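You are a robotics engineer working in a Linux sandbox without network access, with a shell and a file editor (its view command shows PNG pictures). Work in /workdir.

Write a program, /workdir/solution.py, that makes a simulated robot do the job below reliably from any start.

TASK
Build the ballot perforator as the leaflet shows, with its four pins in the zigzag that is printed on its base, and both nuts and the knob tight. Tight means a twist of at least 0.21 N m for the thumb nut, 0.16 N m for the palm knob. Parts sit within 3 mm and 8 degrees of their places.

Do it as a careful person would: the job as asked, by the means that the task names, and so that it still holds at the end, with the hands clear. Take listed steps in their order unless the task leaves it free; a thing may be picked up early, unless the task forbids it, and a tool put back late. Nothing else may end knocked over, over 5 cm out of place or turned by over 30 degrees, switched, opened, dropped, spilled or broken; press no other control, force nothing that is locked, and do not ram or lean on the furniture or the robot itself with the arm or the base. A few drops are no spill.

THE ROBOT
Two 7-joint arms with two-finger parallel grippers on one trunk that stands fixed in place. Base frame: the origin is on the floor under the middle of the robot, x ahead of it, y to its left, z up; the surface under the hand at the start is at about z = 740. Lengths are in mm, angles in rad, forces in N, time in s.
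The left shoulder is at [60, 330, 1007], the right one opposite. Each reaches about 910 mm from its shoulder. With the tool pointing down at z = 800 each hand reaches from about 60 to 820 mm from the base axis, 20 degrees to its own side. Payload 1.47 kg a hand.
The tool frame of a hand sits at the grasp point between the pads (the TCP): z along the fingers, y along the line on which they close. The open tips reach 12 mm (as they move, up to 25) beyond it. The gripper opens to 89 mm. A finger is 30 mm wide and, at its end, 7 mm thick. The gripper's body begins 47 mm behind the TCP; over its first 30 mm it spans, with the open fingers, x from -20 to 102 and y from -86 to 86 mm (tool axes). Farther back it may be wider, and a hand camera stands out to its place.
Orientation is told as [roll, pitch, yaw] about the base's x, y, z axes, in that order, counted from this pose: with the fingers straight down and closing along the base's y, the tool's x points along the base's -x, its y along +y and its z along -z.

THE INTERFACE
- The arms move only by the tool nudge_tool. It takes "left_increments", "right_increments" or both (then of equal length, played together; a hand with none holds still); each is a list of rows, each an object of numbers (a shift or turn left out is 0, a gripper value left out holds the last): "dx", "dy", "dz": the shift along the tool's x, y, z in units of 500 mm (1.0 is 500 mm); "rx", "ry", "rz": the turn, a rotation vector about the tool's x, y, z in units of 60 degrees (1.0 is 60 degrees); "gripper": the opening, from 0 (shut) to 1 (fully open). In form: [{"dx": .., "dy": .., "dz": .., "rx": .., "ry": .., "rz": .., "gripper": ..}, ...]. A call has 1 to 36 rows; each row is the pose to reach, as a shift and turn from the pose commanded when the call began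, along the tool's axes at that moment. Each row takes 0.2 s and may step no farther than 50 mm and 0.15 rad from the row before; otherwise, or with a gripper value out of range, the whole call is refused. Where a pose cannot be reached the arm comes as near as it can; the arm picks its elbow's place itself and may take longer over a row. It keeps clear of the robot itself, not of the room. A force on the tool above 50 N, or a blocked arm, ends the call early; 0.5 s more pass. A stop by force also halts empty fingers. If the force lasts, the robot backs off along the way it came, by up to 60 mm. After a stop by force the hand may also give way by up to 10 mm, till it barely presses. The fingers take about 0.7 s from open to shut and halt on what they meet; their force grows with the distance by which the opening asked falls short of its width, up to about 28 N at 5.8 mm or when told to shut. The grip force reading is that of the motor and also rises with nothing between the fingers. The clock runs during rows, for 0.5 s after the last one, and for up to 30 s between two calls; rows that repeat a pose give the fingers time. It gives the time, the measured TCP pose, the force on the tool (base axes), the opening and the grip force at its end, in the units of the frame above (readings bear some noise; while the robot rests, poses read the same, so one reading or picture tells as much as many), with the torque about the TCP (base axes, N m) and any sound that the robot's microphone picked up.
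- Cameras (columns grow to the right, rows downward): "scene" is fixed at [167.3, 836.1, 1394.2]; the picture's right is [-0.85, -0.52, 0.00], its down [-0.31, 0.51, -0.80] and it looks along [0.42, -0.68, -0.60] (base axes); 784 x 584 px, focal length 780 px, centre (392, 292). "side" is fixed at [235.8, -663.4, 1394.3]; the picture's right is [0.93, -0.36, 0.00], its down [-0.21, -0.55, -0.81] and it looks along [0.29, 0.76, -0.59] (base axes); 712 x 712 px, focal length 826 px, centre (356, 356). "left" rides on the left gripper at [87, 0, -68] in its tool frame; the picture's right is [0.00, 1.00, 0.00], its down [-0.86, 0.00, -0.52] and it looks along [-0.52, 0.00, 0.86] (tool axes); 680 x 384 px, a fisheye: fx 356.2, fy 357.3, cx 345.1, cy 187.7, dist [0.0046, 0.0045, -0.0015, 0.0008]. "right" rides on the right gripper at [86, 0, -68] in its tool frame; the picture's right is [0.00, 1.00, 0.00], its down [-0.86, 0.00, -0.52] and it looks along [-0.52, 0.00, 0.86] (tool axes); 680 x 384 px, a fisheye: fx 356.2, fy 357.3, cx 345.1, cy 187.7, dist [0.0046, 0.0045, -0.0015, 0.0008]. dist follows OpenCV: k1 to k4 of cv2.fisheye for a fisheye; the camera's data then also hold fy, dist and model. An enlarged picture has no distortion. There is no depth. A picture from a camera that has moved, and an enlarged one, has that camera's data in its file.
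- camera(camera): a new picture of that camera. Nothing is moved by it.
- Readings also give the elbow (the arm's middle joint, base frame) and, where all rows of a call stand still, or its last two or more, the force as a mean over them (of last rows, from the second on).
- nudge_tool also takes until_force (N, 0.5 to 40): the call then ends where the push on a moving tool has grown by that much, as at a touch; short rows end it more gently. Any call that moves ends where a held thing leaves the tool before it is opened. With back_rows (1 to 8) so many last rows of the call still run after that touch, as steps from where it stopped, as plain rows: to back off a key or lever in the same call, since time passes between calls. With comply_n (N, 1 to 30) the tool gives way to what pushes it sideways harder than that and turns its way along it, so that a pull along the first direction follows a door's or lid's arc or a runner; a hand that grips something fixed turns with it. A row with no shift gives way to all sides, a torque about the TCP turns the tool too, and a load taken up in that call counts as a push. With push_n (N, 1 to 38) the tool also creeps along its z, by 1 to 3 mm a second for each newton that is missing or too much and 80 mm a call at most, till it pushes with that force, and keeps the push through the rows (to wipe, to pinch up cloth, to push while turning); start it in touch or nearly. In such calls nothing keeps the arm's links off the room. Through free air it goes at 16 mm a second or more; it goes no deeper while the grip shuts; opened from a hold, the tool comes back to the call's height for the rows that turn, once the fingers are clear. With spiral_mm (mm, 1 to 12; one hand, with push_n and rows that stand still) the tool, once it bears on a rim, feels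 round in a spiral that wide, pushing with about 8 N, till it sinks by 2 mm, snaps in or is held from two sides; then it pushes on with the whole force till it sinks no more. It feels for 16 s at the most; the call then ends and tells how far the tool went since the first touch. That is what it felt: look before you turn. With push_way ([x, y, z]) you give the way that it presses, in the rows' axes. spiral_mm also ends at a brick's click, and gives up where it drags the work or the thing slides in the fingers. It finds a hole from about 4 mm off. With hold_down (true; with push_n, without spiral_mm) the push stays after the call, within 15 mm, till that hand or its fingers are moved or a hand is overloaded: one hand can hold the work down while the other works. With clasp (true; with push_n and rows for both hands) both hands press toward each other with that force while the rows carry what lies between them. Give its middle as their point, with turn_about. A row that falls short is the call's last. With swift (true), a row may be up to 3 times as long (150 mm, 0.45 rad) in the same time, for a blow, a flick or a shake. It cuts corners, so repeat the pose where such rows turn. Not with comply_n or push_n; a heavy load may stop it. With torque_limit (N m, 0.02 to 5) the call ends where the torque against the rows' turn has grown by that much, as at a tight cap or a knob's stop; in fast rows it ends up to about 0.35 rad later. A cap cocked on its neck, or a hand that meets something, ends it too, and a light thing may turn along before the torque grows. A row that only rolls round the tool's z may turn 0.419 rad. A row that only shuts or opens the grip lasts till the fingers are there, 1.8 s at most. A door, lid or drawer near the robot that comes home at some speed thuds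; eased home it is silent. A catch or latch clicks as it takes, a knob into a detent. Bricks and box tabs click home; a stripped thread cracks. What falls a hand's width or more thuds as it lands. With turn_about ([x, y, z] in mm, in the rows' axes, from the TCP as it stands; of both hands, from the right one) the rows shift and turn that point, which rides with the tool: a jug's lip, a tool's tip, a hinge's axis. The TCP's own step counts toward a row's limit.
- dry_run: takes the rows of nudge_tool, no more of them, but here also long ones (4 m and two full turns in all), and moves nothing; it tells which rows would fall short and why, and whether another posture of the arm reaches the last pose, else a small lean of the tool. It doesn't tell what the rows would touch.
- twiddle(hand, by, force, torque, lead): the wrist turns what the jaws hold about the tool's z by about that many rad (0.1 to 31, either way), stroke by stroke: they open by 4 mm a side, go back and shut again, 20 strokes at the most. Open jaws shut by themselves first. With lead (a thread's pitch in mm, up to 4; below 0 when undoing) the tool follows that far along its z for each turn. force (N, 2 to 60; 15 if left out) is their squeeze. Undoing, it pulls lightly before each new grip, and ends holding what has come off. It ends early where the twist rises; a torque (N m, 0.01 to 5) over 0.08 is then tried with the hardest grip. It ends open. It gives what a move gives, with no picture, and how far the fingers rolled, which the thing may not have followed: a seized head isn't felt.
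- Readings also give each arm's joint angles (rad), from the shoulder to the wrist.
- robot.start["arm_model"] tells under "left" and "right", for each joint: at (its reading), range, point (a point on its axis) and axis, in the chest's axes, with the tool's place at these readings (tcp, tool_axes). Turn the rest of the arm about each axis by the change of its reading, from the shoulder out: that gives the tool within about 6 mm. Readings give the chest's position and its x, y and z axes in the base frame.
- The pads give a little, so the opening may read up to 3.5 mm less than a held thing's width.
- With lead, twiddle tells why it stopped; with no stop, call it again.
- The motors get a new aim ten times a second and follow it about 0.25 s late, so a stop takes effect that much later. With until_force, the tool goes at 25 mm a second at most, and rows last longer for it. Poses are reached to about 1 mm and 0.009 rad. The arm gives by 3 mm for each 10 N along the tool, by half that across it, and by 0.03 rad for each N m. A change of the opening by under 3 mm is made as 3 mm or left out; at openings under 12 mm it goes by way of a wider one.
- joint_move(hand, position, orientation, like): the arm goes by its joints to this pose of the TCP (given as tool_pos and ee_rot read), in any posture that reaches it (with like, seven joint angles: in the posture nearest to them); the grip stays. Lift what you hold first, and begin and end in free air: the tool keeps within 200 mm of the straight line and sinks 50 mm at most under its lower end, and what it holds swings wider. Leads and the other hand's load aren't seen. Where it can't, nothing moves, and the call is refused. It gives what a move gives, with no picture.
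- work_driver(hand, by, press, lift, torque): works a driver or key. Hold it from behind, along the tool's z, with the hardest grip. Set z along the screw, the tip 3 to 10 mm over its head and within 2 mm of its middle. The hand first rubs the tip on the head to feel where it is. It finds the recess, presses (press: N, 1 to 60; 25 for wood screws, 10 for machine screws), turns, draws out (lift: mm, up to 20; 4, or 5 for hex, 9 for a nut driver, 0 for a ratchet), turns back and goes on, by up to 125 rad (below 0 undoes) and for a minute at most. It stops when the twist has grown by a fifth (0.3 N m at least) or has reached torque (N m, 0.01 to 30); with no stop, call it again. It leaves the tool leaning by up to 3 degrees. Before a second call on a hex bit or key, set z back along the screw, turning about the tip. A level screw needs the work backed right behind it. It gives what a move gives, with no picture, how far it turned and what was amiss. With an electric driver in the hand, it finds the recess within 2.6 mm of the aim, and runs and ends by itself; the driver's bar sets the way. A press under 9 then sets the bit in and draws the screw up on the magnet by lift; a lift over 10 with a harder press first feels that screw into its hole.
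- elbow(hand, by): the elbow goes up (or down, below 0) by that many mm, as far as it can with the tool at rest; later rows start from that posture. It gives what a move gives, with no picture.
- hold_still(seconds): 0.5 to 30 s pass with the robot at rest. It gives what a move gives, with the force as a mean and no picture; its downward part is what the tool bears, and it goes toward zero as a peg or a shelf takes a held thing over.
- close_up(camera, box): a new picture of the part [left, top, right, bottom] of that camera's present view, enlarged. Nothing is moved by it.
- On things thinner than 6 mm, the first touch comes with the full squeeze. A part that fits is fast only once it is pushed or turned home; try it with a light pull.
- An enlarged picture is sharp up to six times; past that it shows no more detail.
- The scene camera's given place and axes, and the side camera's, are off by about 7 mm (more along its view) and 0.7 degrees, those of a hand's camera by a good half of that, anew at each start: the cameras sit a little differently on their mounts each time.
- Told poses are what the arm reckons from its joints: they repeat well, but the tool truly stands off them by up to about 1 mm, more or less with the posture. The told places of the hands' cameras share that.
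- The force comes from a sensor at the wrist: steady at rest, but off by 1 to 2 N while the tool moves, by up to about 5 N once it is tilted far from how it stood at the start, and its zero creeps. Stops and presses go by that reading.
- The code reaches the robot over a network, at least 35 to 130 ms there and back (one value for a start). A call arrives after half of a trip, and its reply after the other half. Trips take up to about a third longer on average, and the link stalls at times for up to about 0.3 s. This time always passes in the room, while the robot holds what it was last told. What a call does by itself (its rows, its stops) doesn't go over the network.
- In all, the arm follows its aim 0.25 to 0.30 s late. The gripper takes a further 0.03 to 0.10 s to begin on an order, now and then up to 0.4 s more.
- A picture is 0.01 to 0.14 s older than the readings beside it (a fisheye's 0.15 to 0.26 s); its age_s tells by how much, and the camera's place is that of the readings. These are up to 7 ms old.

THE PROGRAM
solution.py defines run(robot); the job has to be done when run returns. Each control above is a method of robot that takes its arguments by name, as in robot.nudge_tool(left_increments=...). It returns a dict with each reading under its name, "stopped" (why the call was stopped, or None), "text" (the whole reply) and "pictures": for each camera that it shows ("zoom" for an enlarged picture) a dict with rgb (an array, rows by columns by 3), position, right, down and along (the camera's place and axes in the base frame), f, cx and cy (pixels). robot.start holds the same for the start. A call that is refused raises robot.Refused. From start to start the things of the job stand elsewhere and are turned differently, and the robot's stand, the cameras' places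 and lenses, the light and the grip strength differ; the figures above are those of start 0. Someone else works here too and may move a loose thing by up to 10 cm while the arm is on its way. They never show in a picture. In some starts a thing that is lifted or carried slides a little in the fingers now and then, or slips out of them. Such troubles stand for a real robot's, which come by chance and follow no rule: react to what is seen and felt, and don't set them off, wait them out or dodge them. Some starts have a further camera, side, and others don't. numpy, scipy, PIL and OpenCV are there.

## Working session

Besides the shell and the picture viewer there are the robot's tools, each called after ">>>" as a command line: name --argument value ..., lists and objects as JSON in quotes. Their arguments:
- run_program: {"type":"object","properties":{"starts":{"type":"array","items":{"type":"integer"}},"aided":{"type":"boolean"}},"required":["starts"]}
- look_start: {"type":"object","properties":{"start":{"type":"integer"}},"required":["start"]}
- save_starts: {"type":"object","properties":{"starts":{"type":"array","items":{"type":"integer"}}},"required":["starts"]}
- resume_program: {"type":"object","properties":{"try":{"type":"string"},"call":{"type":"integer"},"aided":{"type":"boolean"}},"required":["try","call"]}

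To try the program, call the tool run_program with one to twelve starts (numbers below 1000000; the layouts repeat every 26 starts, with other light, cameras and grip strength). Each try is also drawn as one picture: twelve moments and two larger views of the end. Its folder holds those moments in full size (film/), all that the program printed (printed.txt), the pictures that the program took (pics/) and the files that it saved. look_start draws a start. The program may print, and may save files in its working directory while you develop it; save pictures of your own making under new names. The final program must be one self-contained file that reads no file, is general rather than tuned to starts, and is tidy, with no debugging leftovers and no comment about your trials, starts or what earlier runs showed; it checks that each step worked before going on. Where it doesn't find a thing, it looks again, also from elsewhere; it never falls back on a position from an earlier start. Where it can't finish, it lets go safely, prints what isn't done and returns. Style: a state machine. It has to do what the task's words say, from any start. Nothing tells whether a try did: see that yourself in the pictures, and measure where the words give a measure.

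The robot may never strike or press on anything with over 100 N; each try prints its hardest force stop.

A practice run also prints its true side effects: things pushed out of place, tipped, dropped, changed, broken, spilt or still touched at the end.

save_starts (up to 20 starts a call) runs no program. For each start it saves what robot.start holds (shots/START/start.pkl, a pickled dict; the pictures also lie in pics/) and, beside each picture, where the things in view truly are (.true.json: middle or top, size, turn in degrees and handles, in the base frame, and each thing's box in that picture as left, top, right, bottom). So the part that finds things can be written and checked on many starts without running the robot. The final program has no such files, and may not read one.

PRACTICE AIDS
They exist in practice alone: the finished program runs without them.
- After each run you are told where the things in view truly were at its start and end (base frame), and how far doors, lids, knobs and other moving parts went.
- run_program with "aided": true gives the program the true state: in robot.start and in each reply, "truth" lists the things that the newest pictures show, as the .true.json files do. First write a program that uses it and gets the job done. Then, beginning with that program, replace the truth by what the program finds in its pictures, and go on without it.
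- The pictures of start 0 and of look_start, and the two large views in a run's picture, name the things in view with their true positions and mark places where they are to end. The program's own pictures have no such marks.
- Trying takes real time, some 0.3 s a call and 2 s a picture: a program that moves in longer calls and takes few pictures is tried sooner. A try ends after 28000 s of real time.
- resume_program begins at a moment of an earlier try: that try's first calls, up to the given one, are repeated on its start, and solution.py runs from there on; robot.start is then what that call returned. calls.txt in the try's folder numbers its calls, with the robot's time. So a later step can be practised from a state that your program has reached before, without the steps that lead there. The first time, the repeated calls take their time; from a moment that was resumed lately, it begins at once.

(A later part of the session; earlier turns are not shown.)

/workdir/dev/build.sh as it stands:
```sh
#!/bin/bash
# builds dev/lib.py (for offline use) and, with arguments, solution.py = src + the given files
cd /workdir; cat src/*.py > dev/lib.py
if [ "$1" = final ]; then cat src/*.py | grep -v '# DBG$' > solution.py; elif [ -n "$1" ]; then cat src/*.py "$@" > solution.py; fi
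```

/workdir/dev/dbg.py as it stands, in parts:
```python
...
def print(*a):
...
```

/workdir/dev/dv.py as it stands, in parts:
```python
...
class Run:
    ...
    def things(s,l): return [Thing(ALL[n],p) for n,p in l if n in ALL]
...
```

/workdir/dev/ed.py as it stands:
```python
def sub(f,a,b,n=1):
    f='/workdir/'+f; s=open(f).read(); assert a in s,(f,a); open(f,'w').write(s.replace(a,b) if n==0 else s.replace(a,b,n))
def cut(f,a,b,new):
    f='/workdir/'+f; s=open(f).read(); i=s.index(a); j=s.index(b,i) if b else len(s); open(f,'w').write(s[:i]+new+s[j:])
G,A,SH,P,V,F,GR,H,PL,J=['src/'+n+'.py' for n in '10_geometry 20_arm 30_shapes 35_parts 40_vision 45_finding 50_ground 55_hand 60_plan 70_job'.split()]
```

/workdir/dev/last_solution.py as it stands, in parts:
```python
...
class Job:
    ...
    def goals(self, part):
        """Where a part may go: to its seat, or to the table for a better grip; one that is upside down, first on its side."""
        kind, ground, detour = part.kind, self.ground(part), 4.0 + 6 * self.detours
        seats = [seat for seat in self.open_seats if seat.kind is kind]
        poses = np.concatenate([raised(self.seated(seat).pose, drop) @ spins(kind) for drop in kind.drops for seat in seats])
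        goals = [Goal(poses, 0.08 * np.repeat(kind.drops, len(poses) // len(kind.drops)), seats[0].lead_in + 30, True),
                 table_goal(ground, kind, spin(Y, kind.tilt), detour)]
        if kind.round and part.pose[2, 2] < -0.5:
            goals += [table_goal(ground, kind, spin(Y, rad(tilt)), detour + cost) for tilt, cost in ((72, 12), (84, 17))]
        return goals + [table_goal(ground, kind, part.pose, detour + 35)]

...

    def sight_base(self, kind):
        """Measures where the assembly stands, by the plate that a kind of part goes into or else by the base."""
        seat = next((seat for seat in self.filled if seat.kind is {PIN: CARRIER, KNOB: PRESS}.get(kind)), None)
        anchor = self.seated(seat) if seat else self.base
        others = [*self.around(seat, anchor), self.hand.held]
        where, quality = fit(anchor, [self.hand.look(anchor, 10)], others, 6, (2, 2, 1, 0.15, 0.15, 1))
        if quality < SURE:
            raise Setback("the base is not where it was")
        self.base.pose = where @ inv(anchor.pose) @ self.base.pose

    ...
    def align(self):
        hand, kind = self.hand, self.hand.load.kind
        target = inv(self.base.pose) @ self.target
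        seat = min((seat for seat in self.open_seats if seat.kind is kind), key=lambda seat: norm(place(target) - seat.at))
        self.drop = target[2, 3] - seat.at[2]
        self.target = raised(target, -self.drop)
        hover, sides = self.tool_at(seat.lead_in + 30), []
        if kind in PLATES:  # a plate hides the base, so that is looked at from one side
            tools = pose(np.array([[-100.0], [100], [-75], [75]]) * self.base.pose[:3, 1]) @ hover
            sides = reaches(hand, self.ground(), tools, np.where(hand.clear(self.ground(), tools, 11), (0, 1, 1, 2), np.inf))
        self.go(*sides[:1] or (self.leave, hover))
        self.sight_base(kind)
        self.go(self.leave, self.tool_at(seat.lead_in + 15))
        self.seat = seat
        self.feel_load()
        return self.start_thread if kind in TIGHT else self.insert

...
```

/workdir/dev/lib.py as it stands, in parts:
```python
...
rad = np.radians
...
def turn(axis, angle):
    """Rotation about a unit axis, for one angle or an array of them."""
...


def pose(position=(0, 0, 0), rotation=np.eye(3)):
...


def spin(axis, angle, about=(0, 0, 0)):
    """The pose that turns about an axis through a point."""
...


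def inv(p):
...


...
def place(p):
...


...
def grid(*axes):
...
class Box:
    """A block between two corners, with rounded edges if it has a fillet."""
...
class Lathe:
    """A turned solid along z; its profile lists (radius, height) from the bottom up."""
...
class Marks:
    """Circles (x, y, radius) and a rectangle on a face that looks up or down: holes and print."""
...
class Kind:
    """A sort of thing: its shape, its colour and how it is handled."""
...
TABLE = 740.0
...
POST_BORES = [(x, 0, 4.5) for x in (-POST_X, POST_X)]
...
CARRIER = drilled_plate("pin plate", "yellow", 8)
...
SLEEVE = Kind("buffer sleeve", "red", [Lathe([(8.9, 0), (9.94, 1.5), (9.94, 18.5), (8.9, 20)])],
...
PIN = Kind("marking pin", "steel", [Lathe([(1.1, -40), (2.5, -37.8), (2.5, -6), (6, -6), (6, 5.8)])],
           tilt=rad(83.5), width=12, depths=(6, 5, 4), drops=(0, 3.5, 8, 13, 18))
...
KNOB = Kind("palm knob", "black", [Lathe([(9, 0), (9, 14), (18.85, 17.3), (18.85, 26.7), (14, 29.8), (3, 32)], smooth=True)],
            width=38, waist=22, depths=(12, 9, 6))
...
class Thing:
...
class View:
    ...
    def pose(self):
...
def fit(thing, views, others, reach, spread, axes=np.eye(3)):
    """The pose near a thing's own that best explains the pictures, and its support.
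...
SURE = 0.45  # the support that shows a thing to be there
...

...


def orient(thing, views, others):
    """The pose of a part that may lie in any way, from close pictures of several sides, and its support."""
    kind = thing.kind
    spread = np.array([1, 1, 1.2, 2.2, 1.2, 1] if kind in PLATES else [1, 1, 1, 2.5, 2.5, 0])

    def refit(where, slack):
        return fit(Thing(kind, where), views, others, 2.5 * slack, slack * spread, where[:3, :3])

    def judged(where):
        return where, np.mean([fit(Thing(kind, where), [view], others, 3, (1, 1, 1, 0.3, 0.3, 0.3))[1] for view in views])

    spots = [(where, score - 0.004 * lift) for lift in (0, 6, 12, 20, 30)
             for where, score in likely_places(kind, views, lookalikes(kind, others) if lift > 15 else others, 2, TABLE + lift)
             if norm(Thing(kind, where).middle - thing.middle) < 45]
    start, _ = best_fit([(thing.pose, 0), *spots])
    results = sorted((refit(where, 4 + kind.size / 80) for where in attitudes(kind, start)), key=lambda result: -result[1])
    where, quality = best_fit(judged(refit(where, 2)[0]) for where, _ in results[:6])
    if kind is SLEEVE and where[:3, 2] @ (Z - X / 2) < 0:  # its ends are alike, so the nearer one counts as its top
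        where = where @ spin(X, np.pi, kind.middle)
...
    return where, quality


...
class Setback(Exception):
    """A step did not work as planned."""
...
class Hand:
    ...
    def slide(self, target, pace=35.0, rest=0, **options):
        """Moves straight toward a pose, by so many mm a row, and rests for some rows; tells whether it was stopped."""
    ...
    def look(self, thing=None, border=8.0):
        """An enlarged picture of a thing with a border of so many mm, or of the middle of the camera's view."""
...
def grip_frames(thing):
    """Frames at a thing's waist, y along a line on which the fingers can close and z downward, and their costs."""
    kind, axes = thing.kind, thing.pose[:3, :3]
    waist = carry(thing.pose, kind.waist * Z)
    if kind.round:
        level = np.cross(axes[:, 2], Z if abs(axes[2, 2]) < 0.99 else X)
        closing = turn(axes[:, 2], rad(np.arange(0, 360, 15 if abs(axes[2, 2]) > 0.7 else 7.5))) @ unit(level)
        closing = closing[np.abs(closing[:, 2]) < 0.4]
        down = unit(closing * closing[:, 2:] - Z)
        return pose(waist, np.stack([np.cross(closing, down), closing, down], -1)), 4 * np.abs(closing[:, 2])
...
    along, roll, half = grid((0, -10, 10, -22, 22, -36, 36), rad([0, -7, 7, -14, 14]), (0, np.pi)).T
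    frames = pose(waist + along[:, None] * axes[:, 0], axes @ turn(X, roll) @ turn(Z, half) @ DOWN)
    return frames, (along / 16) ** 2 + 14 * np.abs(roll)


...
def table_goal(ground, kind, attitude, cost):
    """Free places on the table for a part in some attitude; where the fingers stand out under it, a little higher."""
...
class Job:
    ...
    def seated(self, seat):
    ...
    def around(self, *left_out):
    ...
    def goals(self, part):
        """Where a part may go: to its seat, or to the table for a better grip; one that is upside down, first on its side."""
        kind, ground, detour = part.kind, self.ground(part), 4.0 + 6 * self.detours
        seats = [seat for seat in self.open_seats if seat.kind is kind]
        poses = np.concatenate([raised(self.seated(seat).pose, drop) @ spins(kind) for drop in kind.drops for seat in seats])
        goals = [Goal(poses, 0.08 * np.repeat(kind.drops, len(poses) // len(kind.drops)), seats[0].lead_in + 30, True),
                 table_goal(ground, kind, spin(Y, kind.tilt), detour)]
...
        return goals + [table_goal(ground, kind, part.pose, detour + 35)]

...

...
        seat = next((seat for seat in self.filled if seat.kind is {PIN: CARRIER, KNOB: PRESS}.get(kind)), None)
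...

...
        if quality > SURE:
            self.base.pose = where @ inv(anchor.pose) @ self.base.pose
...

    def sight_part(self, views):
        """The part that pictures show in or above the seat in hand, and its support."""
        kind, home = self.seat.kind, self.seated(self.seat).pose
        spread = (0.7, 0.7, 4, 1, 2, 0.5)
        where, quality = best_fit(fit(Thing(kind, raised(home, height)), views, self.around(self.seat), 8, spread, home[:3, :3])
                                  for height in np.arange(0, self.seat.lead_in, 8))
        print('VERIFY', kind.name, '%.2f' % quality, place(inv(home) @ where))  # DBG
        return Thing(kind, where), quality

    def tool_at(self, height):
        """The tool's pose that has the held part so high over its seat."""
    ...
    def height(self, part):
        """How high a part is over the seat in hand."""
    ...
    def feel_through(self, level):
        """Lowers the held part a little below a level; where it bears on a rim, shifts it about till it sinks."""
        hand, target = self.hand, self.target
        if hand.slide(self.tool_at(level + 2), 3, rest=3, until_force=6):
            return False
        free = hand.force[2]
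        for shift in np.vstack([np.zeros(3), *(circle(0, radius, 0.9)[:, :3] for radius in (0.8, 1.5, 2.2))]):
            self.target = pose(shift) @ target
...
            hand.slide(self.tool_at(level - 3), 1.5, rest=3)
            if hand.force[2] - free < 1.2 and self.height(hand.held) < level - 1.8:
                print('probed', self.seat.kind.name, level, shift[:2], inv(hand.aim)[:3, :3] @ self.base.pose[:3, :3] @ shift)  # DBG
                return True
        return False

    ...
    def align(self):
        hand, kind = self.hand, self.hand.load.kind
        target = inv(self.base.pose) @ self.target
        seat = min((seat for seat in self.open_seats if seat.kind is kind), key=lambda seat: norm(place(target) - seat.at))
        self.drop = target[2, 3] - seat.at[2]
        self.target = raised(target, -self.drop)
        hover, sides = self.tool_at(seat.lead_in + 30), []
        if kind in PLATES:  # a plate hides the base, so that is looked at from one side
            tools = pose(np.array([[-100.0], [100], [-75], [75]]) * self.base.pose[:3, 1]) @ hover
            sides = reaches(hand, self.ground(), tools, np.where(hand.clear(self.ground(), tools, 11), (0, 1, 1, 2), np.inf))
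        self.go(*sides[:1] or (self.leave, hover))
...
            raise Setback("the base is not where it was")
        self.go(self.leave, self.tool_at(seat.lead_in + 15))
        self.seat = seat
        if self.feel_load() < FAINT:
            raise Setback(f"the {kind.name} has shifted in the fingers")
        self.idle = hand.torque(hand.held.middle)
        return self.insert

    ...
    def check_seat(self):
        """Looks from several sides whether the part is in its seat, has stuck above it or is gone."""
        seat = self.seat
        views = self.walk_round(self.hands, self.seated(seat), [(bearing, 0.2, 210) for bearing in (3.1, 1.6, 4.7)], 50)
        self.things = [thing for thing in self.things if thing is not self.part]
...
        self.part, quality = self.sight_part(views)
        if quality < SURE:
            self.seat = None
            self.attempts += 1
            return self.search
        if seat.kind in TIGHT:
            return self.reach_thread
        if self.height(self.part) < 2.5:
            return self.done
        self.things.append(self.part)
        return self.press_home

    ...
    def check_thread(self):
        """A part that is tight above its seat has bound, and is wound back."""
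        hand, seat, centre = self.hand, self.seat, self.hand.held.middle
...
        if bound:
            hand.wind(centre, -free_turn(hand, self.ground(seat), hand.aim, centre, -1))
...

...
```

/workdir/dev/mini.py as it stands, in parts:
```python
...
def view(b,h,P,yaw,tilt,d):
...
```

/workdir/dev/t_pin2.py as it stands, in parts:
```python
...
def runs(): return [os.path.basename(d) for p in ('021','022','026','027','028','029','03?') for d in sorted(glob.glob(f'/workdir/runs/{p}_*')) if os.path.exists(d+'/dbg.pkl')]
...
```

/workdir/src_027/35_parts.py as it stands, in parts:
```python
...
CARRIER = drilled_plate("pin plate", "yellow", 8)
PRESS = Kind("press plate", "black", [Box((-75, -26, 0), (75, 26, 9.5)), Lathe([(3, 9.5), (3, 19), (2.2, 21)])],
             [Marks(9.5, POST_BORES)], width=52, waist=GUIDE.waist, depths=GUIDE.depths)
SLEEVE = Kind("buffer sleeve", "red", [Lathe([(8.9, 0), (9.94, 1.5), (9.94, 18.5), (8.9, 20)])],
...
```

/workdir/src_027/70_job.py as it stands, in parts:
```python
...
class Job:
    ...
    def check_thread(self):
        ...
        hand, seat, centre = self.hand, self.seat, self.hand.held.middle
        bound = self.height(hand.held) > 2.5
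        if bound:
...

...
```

```bash
cd /workdir/dev; cat > e1.py <<'E'
from ed import *
cut(J,'    def sight_base(self, kind):','    def sight_part(','''    def anchor(self, kind):
        """What shows best where a kind of part belongs: the plate that it goes into, or else the base; and what stands round that."""
        seat = next((seat for seat in self.filled if seat.kind is {PIN: CARRIER, KNOB: PRESS}.get(kind)), None)
        return (self.seated(seat), self.around(seat)) if seat else (self.base, self.around(self.base))

    def sight_base(self, part, views):
        """Measures where the assembly stands under a part; tells whether the pictures show it."""
        anchor, others = self.anchor(part.kind)
        where, quality = fit(anchor, views, [*others, part], 6, (2, 2, 1, 0.15, 0.15, 1))
        if quality > SURE:
            self.base.pose = where @ inv(anchor.pose) @ self.base.pose
        return quality > SURE

''')
sub(J,'''        self.sight_base(kind)
''','''        if not self.sight_base(hand.held, [hand.look(self.anchor(kind)[0], 10)]):
            raise Setback("the base is not where it was")
''')
sub(J,'''        self.part, quality = self.sight_part(views)
''','''        self.sight_base(self.seated(seat), views)
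        self.part, quality = self.sight_part(views)
''')
sub(J,'''            hand.slide(self.tool_at(level - 3), 1.5, rest=3)
''','''            if self.attempts > self.gripped_at:  # dragging has not helped, so it is lifted each time
                hand.slide(self.tool_at(level + 2), 3)
            hand.slide(self.tool_at(level - 3), 1.5, rest=3)
''')
sub(J,'bound = self.height(hand.held) > 2.5','bound = self.height(hand.held) > 3.5')
# upside-down press plate
sub(P,'''PRESS = Kind("press plate", "black", [Box((-75, -26, 0), (75, 26, 9.5)), Lathe([(3, 9.5), (3, 19), (2.2, 21)])],
             [Marks(9.5, POST_BORES)],''','''STUD = Kind("stud", "steel", [Lathe([(3, 9.5), (3, 19), (2.2, 21)])])
PRESS = Kind("press plate", "black", [Box((-75, -26, 0), (75, 26, 9.5)), *STUD.solids],
             [Marks(9.5, POST_BORES), Marks(0, POST_BORES, facing=-1)],''')
sub(F,'''        where = where @ spin(X, np.pi, kind.middle)
''','''        where = where @ spin(X, np.pi, kind.middle)
    if kind is PRESS and not shows_stud(where, views, others):
        where = where @ spin(X, np.pi, kind.solids[0].hull.mean(0))
''')
sub(F,'''def orient(thing,''','''def shows_stud(where, views, others):
    """Whether the press plate has its stud on top; if not, its middle is as blank as the rest and lies high."""
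    supports = [fit(Thing(STUD, where @ pose(x * X)), views, others, 3, (0.7, 0.7, 0.7, 0, 0, 0))[1] for x in (0, -25, 25)]
    print('STUD', np.array(supports))  # DBG
    return supports[0] > max(supports[1:]) + 0.15 or where[2, 3] < TABLE + 8


def orient(thing,''')
sub(PL,'''    along, roll, half = grid((0, -10, 10, -22, 22, -36, 36),''','''    axes = axes @ turn(X, np.pi * (axes[2, 2] < 0))
    along, roll, half = grid((0, -10, 10, -22, 22, -36, 36),''')
sub(J,'''        if kind.round and part.pose[2, 2] < -0.5:
            goals += [table_goal(ground, kind, spin(Y, rad(tilt)), detour + cost) for tilt, cost in ((72, 12), (84, 17))]
''','''        if part.pose[2, 2] < -0.5:
            tilts = (72, 84) if kind.round else (60, -60, 76, -76)
            goals += [table_goal(ground, kind, spin(Y, rad(tilt)), detour + 0.4 * (abs(tilt) - 42)) for tilt in tilts]
''')
E
python e1.py; ./build.sh; cat > t_stud.py <<'E'
from t_pin2 import *
import re
for name in runs():
    for l in open(f'/workdir/runs/{name}/log.txt'):
        m=re.match(r'#(\d+) HUNT press plate ([\d.]+)',l)
        if m and float(m[2])>0.5:
            r=Run(name); n=int(m[1]); V=[r.view(k) for k in sorted(k for k in r.d['views'] if k<=n)[-3:]]; f=max((f for f in r.fits if f['n']==n),key=lambda f:f['q'])
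            w,q=orient(Thing(PRESS,f['pose']),V,r.things(f['others'])); print(name,l.strip(),'->','%.2f'%q,w[:3,2],place(w))
E
python t_stud.py
```

```text
STUD [0.76 0.36 0.32]
021_start17 #598 HUNT press plate 0.82 [ 689.41 -221.37  744.96] tilt 175 -> 0.80 [ 0.02 -0.08  1.  ] [ 689.4  -221.47  745.86]
STUD [0.75 0.42 0.36]
021_start17 #610 HUNT press plate 0.82 [ 689.27 -221.41  744.94] tilt 175 -> 0.80 [ 0.02 -0.08  1.  ] [ 689.31 -221.48  745.98]
STUD [0.74 0.4  0.35]
021_start17 #667 HUNT press plate 0.81 [ 683.11 -200.92  746.15] tilt 174 -> 0.79 [ 0.02 -0.1   1.  ] [ 683.14 -201.02  747.19]
STUD [0.72 0.37 0.34]
021_start17 #679 HUNT press plate 0.82 [ 682.95 -201.07  745.96] tilt 174 -> 0.79 [ 0.02 -0.1   1.  ] [ 683.   -201.18  747.02]
STUD [0.71 0.39 0.36]
021_start17 #735 HUNT press plate 0.80 [ 691.51 -208.15  745.37] tilt 172 -> 0.76 [ 0.16 -0.    0.99] [ 691.61 -208.14  746.26]
STUD [0.76 0.38 0.37]
021_start17 #747 HUNT press plate 0.77 [ 691.54 -208.18  745.33] tilt 171 -> 0.76 [ 0.16 -0.    0.99] [ 691.71 -208.17  746.34]
STUD [0.74 0.38 0.35]
021_start17 #804 HUNT press plate 0.83 [ 709.02 -199.46  738.45] tilt 180 -> 0.82 [0. 0. 1.] [ 709.04 -199.45  739.48]
STUD [0.73 0.37 0.37]
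021_start17 #816 HUNT press plate 0.84 [ 709.34 -199.54  738.59] tilt 179 -> 0.81 [-0.01 -0.    1.  ] [ 709.35 -199.54  739.66]
STUD [0.75 0.36 0.33]
021_start17 #873 HUNT press plate 0.85 [ 714.31 -196.23  738.43] tilt 180 -> 0.83 [0. 0. 1.] [ 714.33 -196.24  739.47]
STUD [0.76 0.37 0.33]
021_start17 #885 HUNT press plate 0.85 [ 714.26 -196.4   738.77] tilt 180 -> 0.83 [0. 0. 1.] [ 714.27 -196.4   739.82]
STUD [0.72 0.4  0.33]
021_start17 #943 HUNT press plate 0.86 [ 724.4  -221.84  738.73] tilt 180 -> 0.83 [0. 0. 1.] [ 724.41 -221.84  739.78]
STUD [0.76 0.38 0.36]
021_start17 #955 HUNT press plate 0.86 [ 724.17 -221.86  738.42] tilt 180 -> 0.83 [0. 0. 1.] [ 724.17 -221.8   739.52]
STUD [0.75 0.35 0.35]
021_start17 #1015 HUNT press plate 0.85 [ 715.16 -195.34  738.41] tilt 180 -> 0.83 [0. 0. 1.] [ 715.18 -195.33  739.44]
STUD [0.75 0.36 0.37]
021_start17 #1027 HUNT press plate 0.86 [ 715.13 -195.53  738.63] tilt 180 -> 0.83 [0. 0. 1.] [ 715.14 -195.54  739.67]
STUD [0.73 0.41 0.35]
021_start17 #1085 HUNT press plate 0.86 [ 722.55 -215.5   738.87] tilt 180 -> 0.83 [0. 0. 1.] [ 722.57 -215.5   739.91]
STUD [0.74 0.37 0.37]
021_start17 #1097 HUNT press plate 0.85 [ 722.36 -215.41  738.08] tilt 179 -> 0.83 [ 0.01 -0.    1.  ] [ 722.39 -215.41  739.14]
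STUD [0.76 0.41 0.33]
021_start17 #1155 HUNT press plate 0.86 [ 726.98 -211.3   738.42] tilt 180 -> 0.83 [0. 0. 1.] [ 727.   -211.28  739.47]
STUD [0.75 0.41 0.36]
021_start17 #1167 HUNT press plate 0.85 [ 727.08 -211.32  738.56] tilt 180 -> 0.82 [0. 0. 1.] [ 727.1  -211.32  739.62]
STUD [0.74 0.36 0.36]
021_start17 #1225 HUNT press plate 0.84 [ 718.13 -191.81  738.9 ] tilt 180 -> 0.82 [-0.  0.  1.] [ 718.14 -191.81  739.94]
STUD [0.74 0.36 0.36]
021_start17 #1237 HUNT press plate 0.84 [ 718.08 -191.82  738.55] tilt 180 -> 0.82 [0. 0. 1.] [ 718.11 -191.87  739.56]
STUD [0.73 0.43 0.33]
021_start17 #1295 HUNT press plate 0.84 [ 727.33 -211.09  738.69] tilt 180 -> 0.81 [0.01 0.   1.  ] [ 727.34 -211.09  739.74]
STUD [0.74 0.37 0.34]
021_start17 #1307 HUNT press plate 0.84 [ 727.34 -210.96  738.46] tilt 180 -> 0.81 [0. 0. 1.] [ 727.36 -210.97  739.5 ]
STUD [0.73 0.35 0.33]
021_start17 #1367 HUNT press plate 0.84 [ 718.32 -192.29  738.54] tilt 180 -> 0.81 [0. 0. 1.] [ 718.34 -192.29  739.59]
STUD [0.75 0.38 0.33]
021_start17 #1379 HUNT press plate 0.84 [ 718.21 -192.26  738.56] tilt 180 -> 0.81 [0. 0. 1.] [ 718.22 -192.27  739.61]
STUD [0.72 0.43 0.41]
028_start18 #606 HUNT press plate 0.77 [ 769.25 -207.09  750.28] tilt 0 -> 0.78 [ 0. -0.  1.] [ 769.22 -207.06  739.78]
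STUD [0.76 0.33 0.35]
028_start29 #464 HUNT press plate 0.80 [599.48 -37.23 761.61] tilt 6 -> 0.80 [ 0.01 -0.1   1.  ] [599.4  -36.22 751.15]
```

```bash
cd /workdir && ls && wc -l src/*.py && for f in src/*.py; do b=$(basename $f); diff src_029/$b $f > /dev/null || echo "differs: $b"; done
```

```text
dev
final_029.py
pics
runs
shots
solution.py
src
src_027
src_028
src_029
start0
v
    17 src/00_head.py
    85 src/10_geometry.py
    84 src/20_arm.py
   114 src/30_shapes.py
   106 src/35_parts.py
   214 src/40_vision.py
   243 src/45_finding.py
    80 src/50_ground.py
   262 src/55_hand.py
   243 src/60_plan.py
   598 src/70_job.py
  2046 total
differs: 35_parts.py
differs: 45_finding.py
differs: 60_plan.py
differs: 70_job.py
```

```bash
cd /workdir && diff -r src_029 src
```

```text
diff -r src_029/35_parts.py src/35_parts.py
53,54c53,55
< PRESS = Kind("press plate", "black", [Box((-75, -26, 0), (75, 26, 9.5)), Lathe([(3, 9.5), (3, 19), (2.2, 21)])],
<              [Marks(9.5, POST_BORES)], width=52, waist=GUIDE.waist, depths=GUIDE.depths)
---
> STUD = Kind("stud", "steel", [Lathe([(3, 9.5), (3, 19), (2.2, 21)])])
> PRESS = Kind("press plate", "black", [Box((-75, -26, 0), (75, 26, 9.5)), *STUD.solids],
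>              [Marks(9.5, POST_BORES), Marks(0, POST_BORES, facing=-1)], width=52, waist=GUIDE.waist, depths=GUIDE.depths)
diff -r src_029/45_finding.py src/45_finding.py
201a202,208
> def shows_stud(where, views, others):
>     """Whether the press plate has its stud on top; if not, its middle is as blank as the rest and lies high."""
>     supports = [fit(Thing(STUD, where @ pose(x * X)), views, others, 3, (0.7, 0.7, 0.7, 0, 0, 0))[1] for x in (0, -25, 25)]
>     print('STUD', np.array(supports))  # DBG
>     return supports[0] > max(supports[1:]) + 0.15 or where[2, 3] < TABLE + 8
> 
> 
220a228,229
>     if kind is PRESS and not shows_stud(where, views, others):
>         where = where @ spin(X, np.pi, kind.solids[0].hull.mean(0))
diff -r src_029/60_plan.py src/60_plan.py
36a37
>     axes = axes @ turn(X, np.pi * (axes[2, 2] < 0))
diff -r src_029/70_job.py src/70_job.py
134,135c134,136
<         if kind.round and part.pose[2, 2] < -0.5:
<             goals += [table_goal(ground, kind, spin(Y, rad(tilt)), detour + cost) for tilt, cost in ((72, 12), (84, 17))]
---
>         if part.pose[2, 2] < -0.5:
>             tilts = (72, 84) if kind.round else (60, -60, 76, -76)
>             goals += [table_goal(ground, kind, spin(Y, rad(tilt)), detour + 0.4 * (abs(tilt) - 42)) for tilt in tilts]
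187,188c188,189
<     def sight_base(self, kind):
<         """Measures where the assembly stands, by the plate that a kind of part goes into or else by the base."""
---
>     def anchor(self, kind):
>         """What shows best where a kind of part belongs: the plate that it goes into, or else the base; and what stands round that."""
190,195c191,199
<         anchor = self.seated(seat) if seat else self.base
<         others = [*self.around(seat, anchor), self.hand.held]
<         where, quality = fit(anchor, [self.hand.look(anchor, 10)], others, 6, (2, 2, 1, 0.15, 0.15, 1))
<         if quality < SURE:
<             raise Setback("the base is not where it was")
<         self.base.pose = where @ inv(anchor.pose) @ self.base.pose
---
>         return (self.seated(seat), self.around(seat)) if seat else (self.base, self.around(self.base))
> 
>     def sight_base(self, part, views):
>         """Measures where the assembly stands under a part; tells whether the pictures show it."""
>         anchor, others = self.anchor(part.kind)
>         where, quality = fit(anchor, views, [*others, part], 6, (2, 2, 1, 0.15, 0.15, 1))
>         if quality > SURE:
>             self.base.pose = where @ inv(anchor.pose) @ self.base.pose
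>         return quality > SURE
221a226,227
>             if self.attempts > self.gripped_at:  # dragging has not helped, so it is lifted each time
>                 hand.slide(self.tool_at(level + 2), 3)
407c413,414
<         self.sight_base(kind)
---
>         if not self.sight_base(hand.held, [hand.look(self.anchor(kind)[0], 10)]):
>             raise Setback("the base is not where it was")
443a451
>         self.sight_base(self.seated(seat), views)
540c548
<         bound = self.height(hand.held) > 2.5
---
>         bound = self.height(hand.held) > 3.5
```

```bash
cd /workdir && sed -n 1,300p src/70_job.py
```

```text
# ---------------------------------------------------------------------------------------------- the job

KIT = {LEAFLET: 1, BASE: 1, GUIDE: 1, CARRIER: 1, PRESS: 1, DIE: 1, BLOCK: 1, REST: 2, KNOB: 1, NUT: 2, SLEEVE: 2, PIN: 4}
SURVEY = {"left": ((430, 540), (600, 540), (770, 540), (760, 340), (600, 340), (430, 340), (430, 140), (600, 140), (750, 140)),
          "right": ((430, -270), (600, -270), (780, -270), (770, -60), (600, -60), (430, -60))}
PATIENCE = 12  # setbacks and detours that one part may take
THREAD_FOOT = 86.0  # where the posts widen below their thread
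THREAD_PITCH = 1.25


@dataclass(eq=False)
class Seat:
    """Where a part belongs, in the base's frame, and how far above that it meets its post or hole."""
    kind: Kind
    at: tuple
    lead_in: float


def leaflet_order(zigzag):
    def on_posts(kind, height, places=(0,)):
        return [Seat(kind, (x, 0, height), POST_TOP - height) for x in places]

    both = (-POST_X, POST_X)
    return (on_posts(DIE, 20) + on_posts(GUIDE, 28) + on_posts(SLEEVE, 38, both) + on_posts(CARRIER, 58)
            + [Seat(PIN, (x, y, 72), 34) for x, y in zigzag]
            + on_posts(PRESS, 78) + on_posts(NUT, 88, both) + [Seat(KNOB, (0, 0, 88), 11)])


def assembly(filled):
    """The base with the plates that are on it, as one kind of thing."""
    plates = [Box(*(seat.at + np.array([seat.kind.solids[0].hull.min(0), seat.kind.solids[0].hull.max(0)])))
              for seat in filled if seat.kind in PLATES]
    return Kind(BASE.name, BASE.colour, BASE.solids + plates, BASE.marks)


class Job:
    """The state machine: each state is a method that does one step, checks it and returns the next state."""

    def __init__(self, robot):
        self.link = Link(robot)
        self.hands = [Hand(self.link, side) for side in HANDS]
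        self.hand = self.hands[0]
        self.things, self.base = [], None  # what stands on the table, apart from the parts that are fitted
        self.views = []  # the newest pictures of the whole table
        self.blanks = []  # the places at which the part in turn was sought in vain
        self.open_seats, self.filled = [], []
        self.slack = []  # the filled seats whose nuts have yet to be tightened
        self.part = self.seat = None  # the part in hand, and its seat from when it is over that
        self.take = self.leave = None  # the ways to take it and to leave it
        self.target, self.drop = None, 0.0  # its pose at its goal, and from how far above that it is let go
        self.idle = 0.0  # the torque reading with no twist
        self.attempts = self.detours = self.gripped_at = 0

    def run(self):
        state = self.survey
        while state and self.attempts <= PATIENCE:
            try:
                state = state()
            except Setback as setback:
                print(f"Setback: {setback}.")
                self.attempts += 1
                state = self.recover
        self.finish()

    # ------------------------------------------------------------------ helpers

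    def seated(self, seat):
        return Thing(seat.kind, self.base.pose @ pose(seat.at))

    def around(self, *left_out):
        return [thing for thing in self.things if thing not in left_out] + [
            self.seated(seat) for seat in self.filled if seat not in left_out]

    def ground(self, *left_out):
        return Ground(self.around(*left_out))

    def missing(self, kind):
        return KIT[kind] - sum(thing.kind is kind for thing in self.around())

    def use(self, hand):
        """Makes a hand the working one, with the other out of its way."""
        for other in self.hands:
            if other is not hand:
                other.park(self.ground())
        self.hand = hand

    def go(self, reach, tool=None, opening=None):
        self.use(reach.hand)
        if opening is not None:
            self.hand.grip(opening)
        self.hand.travel(self.ground(), reach.tool if tool is None else tool, reach.joints)

    def sweep(self):
        """Takes pictures of the whole table, from a little elsewhere at each attempt."""
        shift = 35 * min(self.attempts, 1) * turn(Z, 2.4 * self.attempts) @ X
        self.views = []
        for hand in self.hands:
            self.use(hand)
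            for x, y in SURVEY[hand.side]:
                hand.travel(self.ground(), hand.facing(np.array([x, y, TABLE]) + shift, np.pi, rad(31), 350))
                hand.grip(hand.OPEN)
                self.views.append(hand.look())

    def walk_round(self, hands, thing, sides, border):
        """Pictures of a thing, all with one camera, from several sides: bearing, lean and distance."""
        views = []
        for bearing, lean, distance in sides:
            self.go(viewpoint([self.hand] if views else hands, self.ground(), thing, distance, bearing, lean), opening=Hand.OPEN)
            views.append(self.hand.look(thing, border))
        return views

    def examine(self, part):
        """Looks closely at where a part may lie in any attitude, and takes note of it if it does."""
        sides = [(bearing, 0.0, 160 + 0.6 * part.kind.size) for bearing in (3.1, 1.6, 4.7)]
        spot = part.middle
        part.pose, quality = orient(part, self.walk_round(self.hands, part, sides, 30), self.around())
        print('HUNT', part.kind.name, '%.2f' % quality, part.middle, 'tilt %.0f' % np.degrees(angle_between(part.pose[:3, 2], Z)))  # DBG
        if quality > max(SURE + 0.05 - 0.03 * max(self.attempts - 3, 0), FAINT):
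            self.things.append(part)
        else:
            self.blanks.append(spot)

    def promise(self, part, score):
        """What a likely place is worth, which is less each time that nothing was there."""
        return score * 0.6 ** sum(norm(part.middle - blank) < 30 for blank in self.blanks)

    def goals(self, part):
        """Where a part may go: to its seat, or to the table for a better grip; one that is upside down, first on its side."""
        kind, ground, detour = part.kind, self.ground(part), 4.0 + 6 * self.detours
        seats = [seat for seat in self.open_seats if seat.kind is kind]
        poses = np.concatenate([raised(self.seated(seat).pose, drop) @ spins(kind) for drop in kind.drops for seat in seats])
        goals = [Goal(poses, 0.08 * np.repeat(kind.drops, len(poses) // len(kind.drops)), seats[0].lead_in + 30, True),
                 table_goal(ground, kind, spin(Y, kind.tilt), detour)]
        if part.pose[2, 2] < -0.5:
            tilts = (72, 84) if kind.round else (60, -60, 76, -76)
            goals += [table_goal(ground, kind, spin(Y, rad(tilt)), detour + 0.4 * (abs(tilt) - 42)) for tilt in tilts]
        return goals + [table_goal(ground, kind, part.pose, detour + 35)]

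    def let_go(self, rise):
        hand = self.hand
        self.part = hand.held
        hand.grip(hand.load.kind.width + RELEASE)
        hand.load = None
        self.things.append(self.part)
        hand.go_on(raised(hand.aim, rise))

    def release_thread(self, rise):
        hand = self.hand
        self.part = hand.held
        hand.grip(self.part.kind.width + RELEASE)
        hand.load = None
        hand.aim = raised(hand.aim, hand.pose[2, 3] - hand.aim[2, 3])
        hand.go_on(raised(hand.aim, rise))

    def withdraw(self):
        """Takes the hand out from among things. A part that is already on its post or in its hole is left there."""
        hand = self.hand
        if hand.load and not hand.holding:  # it is gone, or has shifted so far that it has to be laid down
            hand.span, self.gripped_at = hand.opening, -np.inf
            if not hand.holding:
                hand.load = None
                hand.grip(PIN.width)
        if hand.load and self.seat and self.height(hand.held) < self.seat.lead_in - 3:
            self.let_go(0)
        if not hand.clear(self.ground(), hand.aim, 9):
            hand.slide(raised(hand.aim, 40), 5, until_force=15)

    def lay_down(self):
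        hand, tool = self.hand, self.leave.tool
        self.go(self.leave, raised(tool, STANDOFF))
        if not hand.slide(raised(tool, 4), 5, until_force=6):
            hand.slide(raised(tool, -3), 1, until_force=3)
        self.let_go(STANDOFF)

    def feel_load(self):
        """Measures how the part lies in the fingers, in which it may have slid."""
        hand, kind = self.hand, self.hand.load.kind
        view = hand.look(hand.held, 10)
        held, axes = view.tool @ squared(hand.load), view.tool[:3, :3]
        where, quality = fit(Thing(kind, held), [view], [], 5, (1.5, 1, 1.5, 0.5, 3, 0.5), axes)
        slid, better = best_fit(fit(Thing(kind, spin(axes[:, 1], rad(angle), carry(held, kind.waist * Z)) @ held),
                                    [view], [], 14, (5, 1, 5, 0.5, 7, 0.5), axes) for angle in (0, -12, 12, -26, 26))
        if better > quality + 0.07:
            where, quality = slid, better
        hand.load.pose = inv(view.tool) @ where
        return quality

    def anchor(self, kind):
        """What shows best where a kind of part belongs: the plate that it goes into, or else the base; and what stands round that."""
        seat = next((seat for seat in self.filled if seat.kind is {PIN: CARRIER, KNOB: PRESS}.get(kind)), None)
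        return (self.seated(seat), self.around(seat)) if seat else (self.base, self.around(self.base))

    def sight_base(self, part, views):
        """Measures where the assembly stands under a part; tells whether the pictures show it."""
        anchor, others = self.anchor(part.kind)
        where, quality = fit(anchor, views, [*others, part], 6, (2, 2, 1, 0.15, 0.15, 1))
        if quality > SURE:
            self.base.pose = where @ inv(anchor.pose) @ self.base.pose
        return quality > SURE

    def sight_part(self, views):
        """The part that pictures show in or above the seat in hand, and its support."""
        kind, home = self.seat.kind, self.seated(self.seat).pose
        spread = (0.7, 0.7, 4, 1, 2, 0.5)
        where, quality = best_fit(fit(Thing(kind, raised(home, height)), views, self.around(self.seat), 8, spread, home[:3, :3])
                                  for height in np.arange(0, self.seat.lead_in, 8))
        print('VERIFY', kind.name, '%.2f' % quality, place(inv(home) @ where))  # DBG
        return Thing(kind, where), quality

    def tool_at(self, height):
        """The tool's pose that has the held part so high over its seat."""
        return self.base.pose @ raised(self.target, height) @ inv(self.hand.load.pose)

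    def height(self, part):
        """How high a part is over the seat in hand."""
        return carry(inv(self.seated(self.seat).pose), part.middle)[2] - part.kind.middle[2]

    def feel_through(self, level):
        """Lowers the held part a little below a level; where it bears on a rim, shifts it about till it sinks."""
        hand, target = self.hand, self.target
        if hand.slide(self.tool_at(level + 2), 3, rest=3, until_force=6):
            return False
        free = hand.force[2]
        for shift in np.vstack([np.zeros(3), *(circle(0, radius, 0.9)[:, :3] for radius in (0.8, 1.5, 2.2))]):
            self.target = pose(shift) @ target
            if self.attempts > self.gripped_at:  # dragging has not helped, so it is lifted each time
                hand.slide(self.tool_at(level + 2), 3)
            hand.slide(self.tool_at(level - 3), 1.5, rest=3)
            if hand.force[2] - free < 1.2 and self.height(hand.held) < level - 1.8:
                print('probed', self.seat.kind.name, level, shift[:2], inv(hand.aim)[:3, :3] @ self.base.pose[:3, :3] @ shift)  # DBG
                return True
        return False

    # ------------------------------------------------------------------ states: knowing the table

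    def survey(self):
        self.sweep()
        for hand in self.hands:
            hand.camera.table_hue = table_hue([view for view in self.views if view.camera is hand.camera])
        self.things = find(LEAFLET, self.views, [], 1, discord=4)
        self.things += find(BASE, self.views, self.things, 1, discord=4)
        if self.missing(BASE):
            raise Setback("the base is not to be seen")
        self.base = self.things[-1]
        return self.study_base

    def study_base(self):
        close = []
        for hand in self.hands[::-1]:
            sides = np.array([(1.2, 0.3, 270), (2.6, -0.1, 250), (3.7, 0.55, 290), (5.1, 0.1, 260)]) + (0.5 * self.attempts, 0, 0)
            close += self.walk_round([hand], self.base, sides, 15)
            misses = calibrate(hand.camera, self.base, close[-4:], [])
            print(misses)  # DBG
            if np.sum(misses < 1) < 3:
                raise Setback("the pictures of the base do not agree")
        zigzag = read_zigzag(self.base, close)
        if zigzag is None:
            raise Setback("the zigzag cannot be read")
        self.open_seats = leaflet_order(zigzag)
        for kind in KIT:
            self.things += find(kind, self.views, self.things, self.missing(kind))
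        return self.hunt

    def search(self):
        """Looks over the whole table again, and forgets what is no longer in its place."""
        self.sweep()
        if presence(self.base, self.views, self.around()) < SURE:
            for base in find(assembly(self.filled), self.views, self.around(self.base, *self.filled), 1):
                self.base.pose = base.pose
        self.things = [thing for thing in self.things
                       if thing.kind in (LEAFLET, BASE) or presence(thing, self.views, self.around()) > SURE]
        for kind in (LEAFLET, BLOCK, REST):
            self.things += find(kind, self.views, self.around(), self.missing(kind))
        return self.hunt

    def hunt(self):
        """Takes a close look at each spot that has the colour of a missing part; in the end also on top of other things."""
        for kind in (kind for kind in KIT if kind.width and self.missing(kind)):
            places = sorted(likely_places(kind, self.views, self.around(), 16),
                            key=lambda pair: -self.promise(Thing(kind, pair[0]), pair[1]))[:self.missing(kind) + 3]
            if self.attempts >= 3 and kind is self.open_seats[0].kind:
                places += likely_places(kind, self.views, lookalikes(kind, self.around()), 4, TABLE + BASE_TOP)
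            for where, _ in places:
                if self.missing(kind):
                    self.examine(Thing(kind, where))
        return self.choose

    def recover(self):
        """After a setback: finds out how things stand."""
        self.withdraw()
        if not self.open_seats:
            return self.survey
        if self.hand.load:
            return self.inspect
        return self.check_seat if self.seat else self.search

    # ------------------------------------------------------------------ states: taking a part

    def plan(self, part, hands):
        """The best way to take a part, and its cost with what has to follow."""
```

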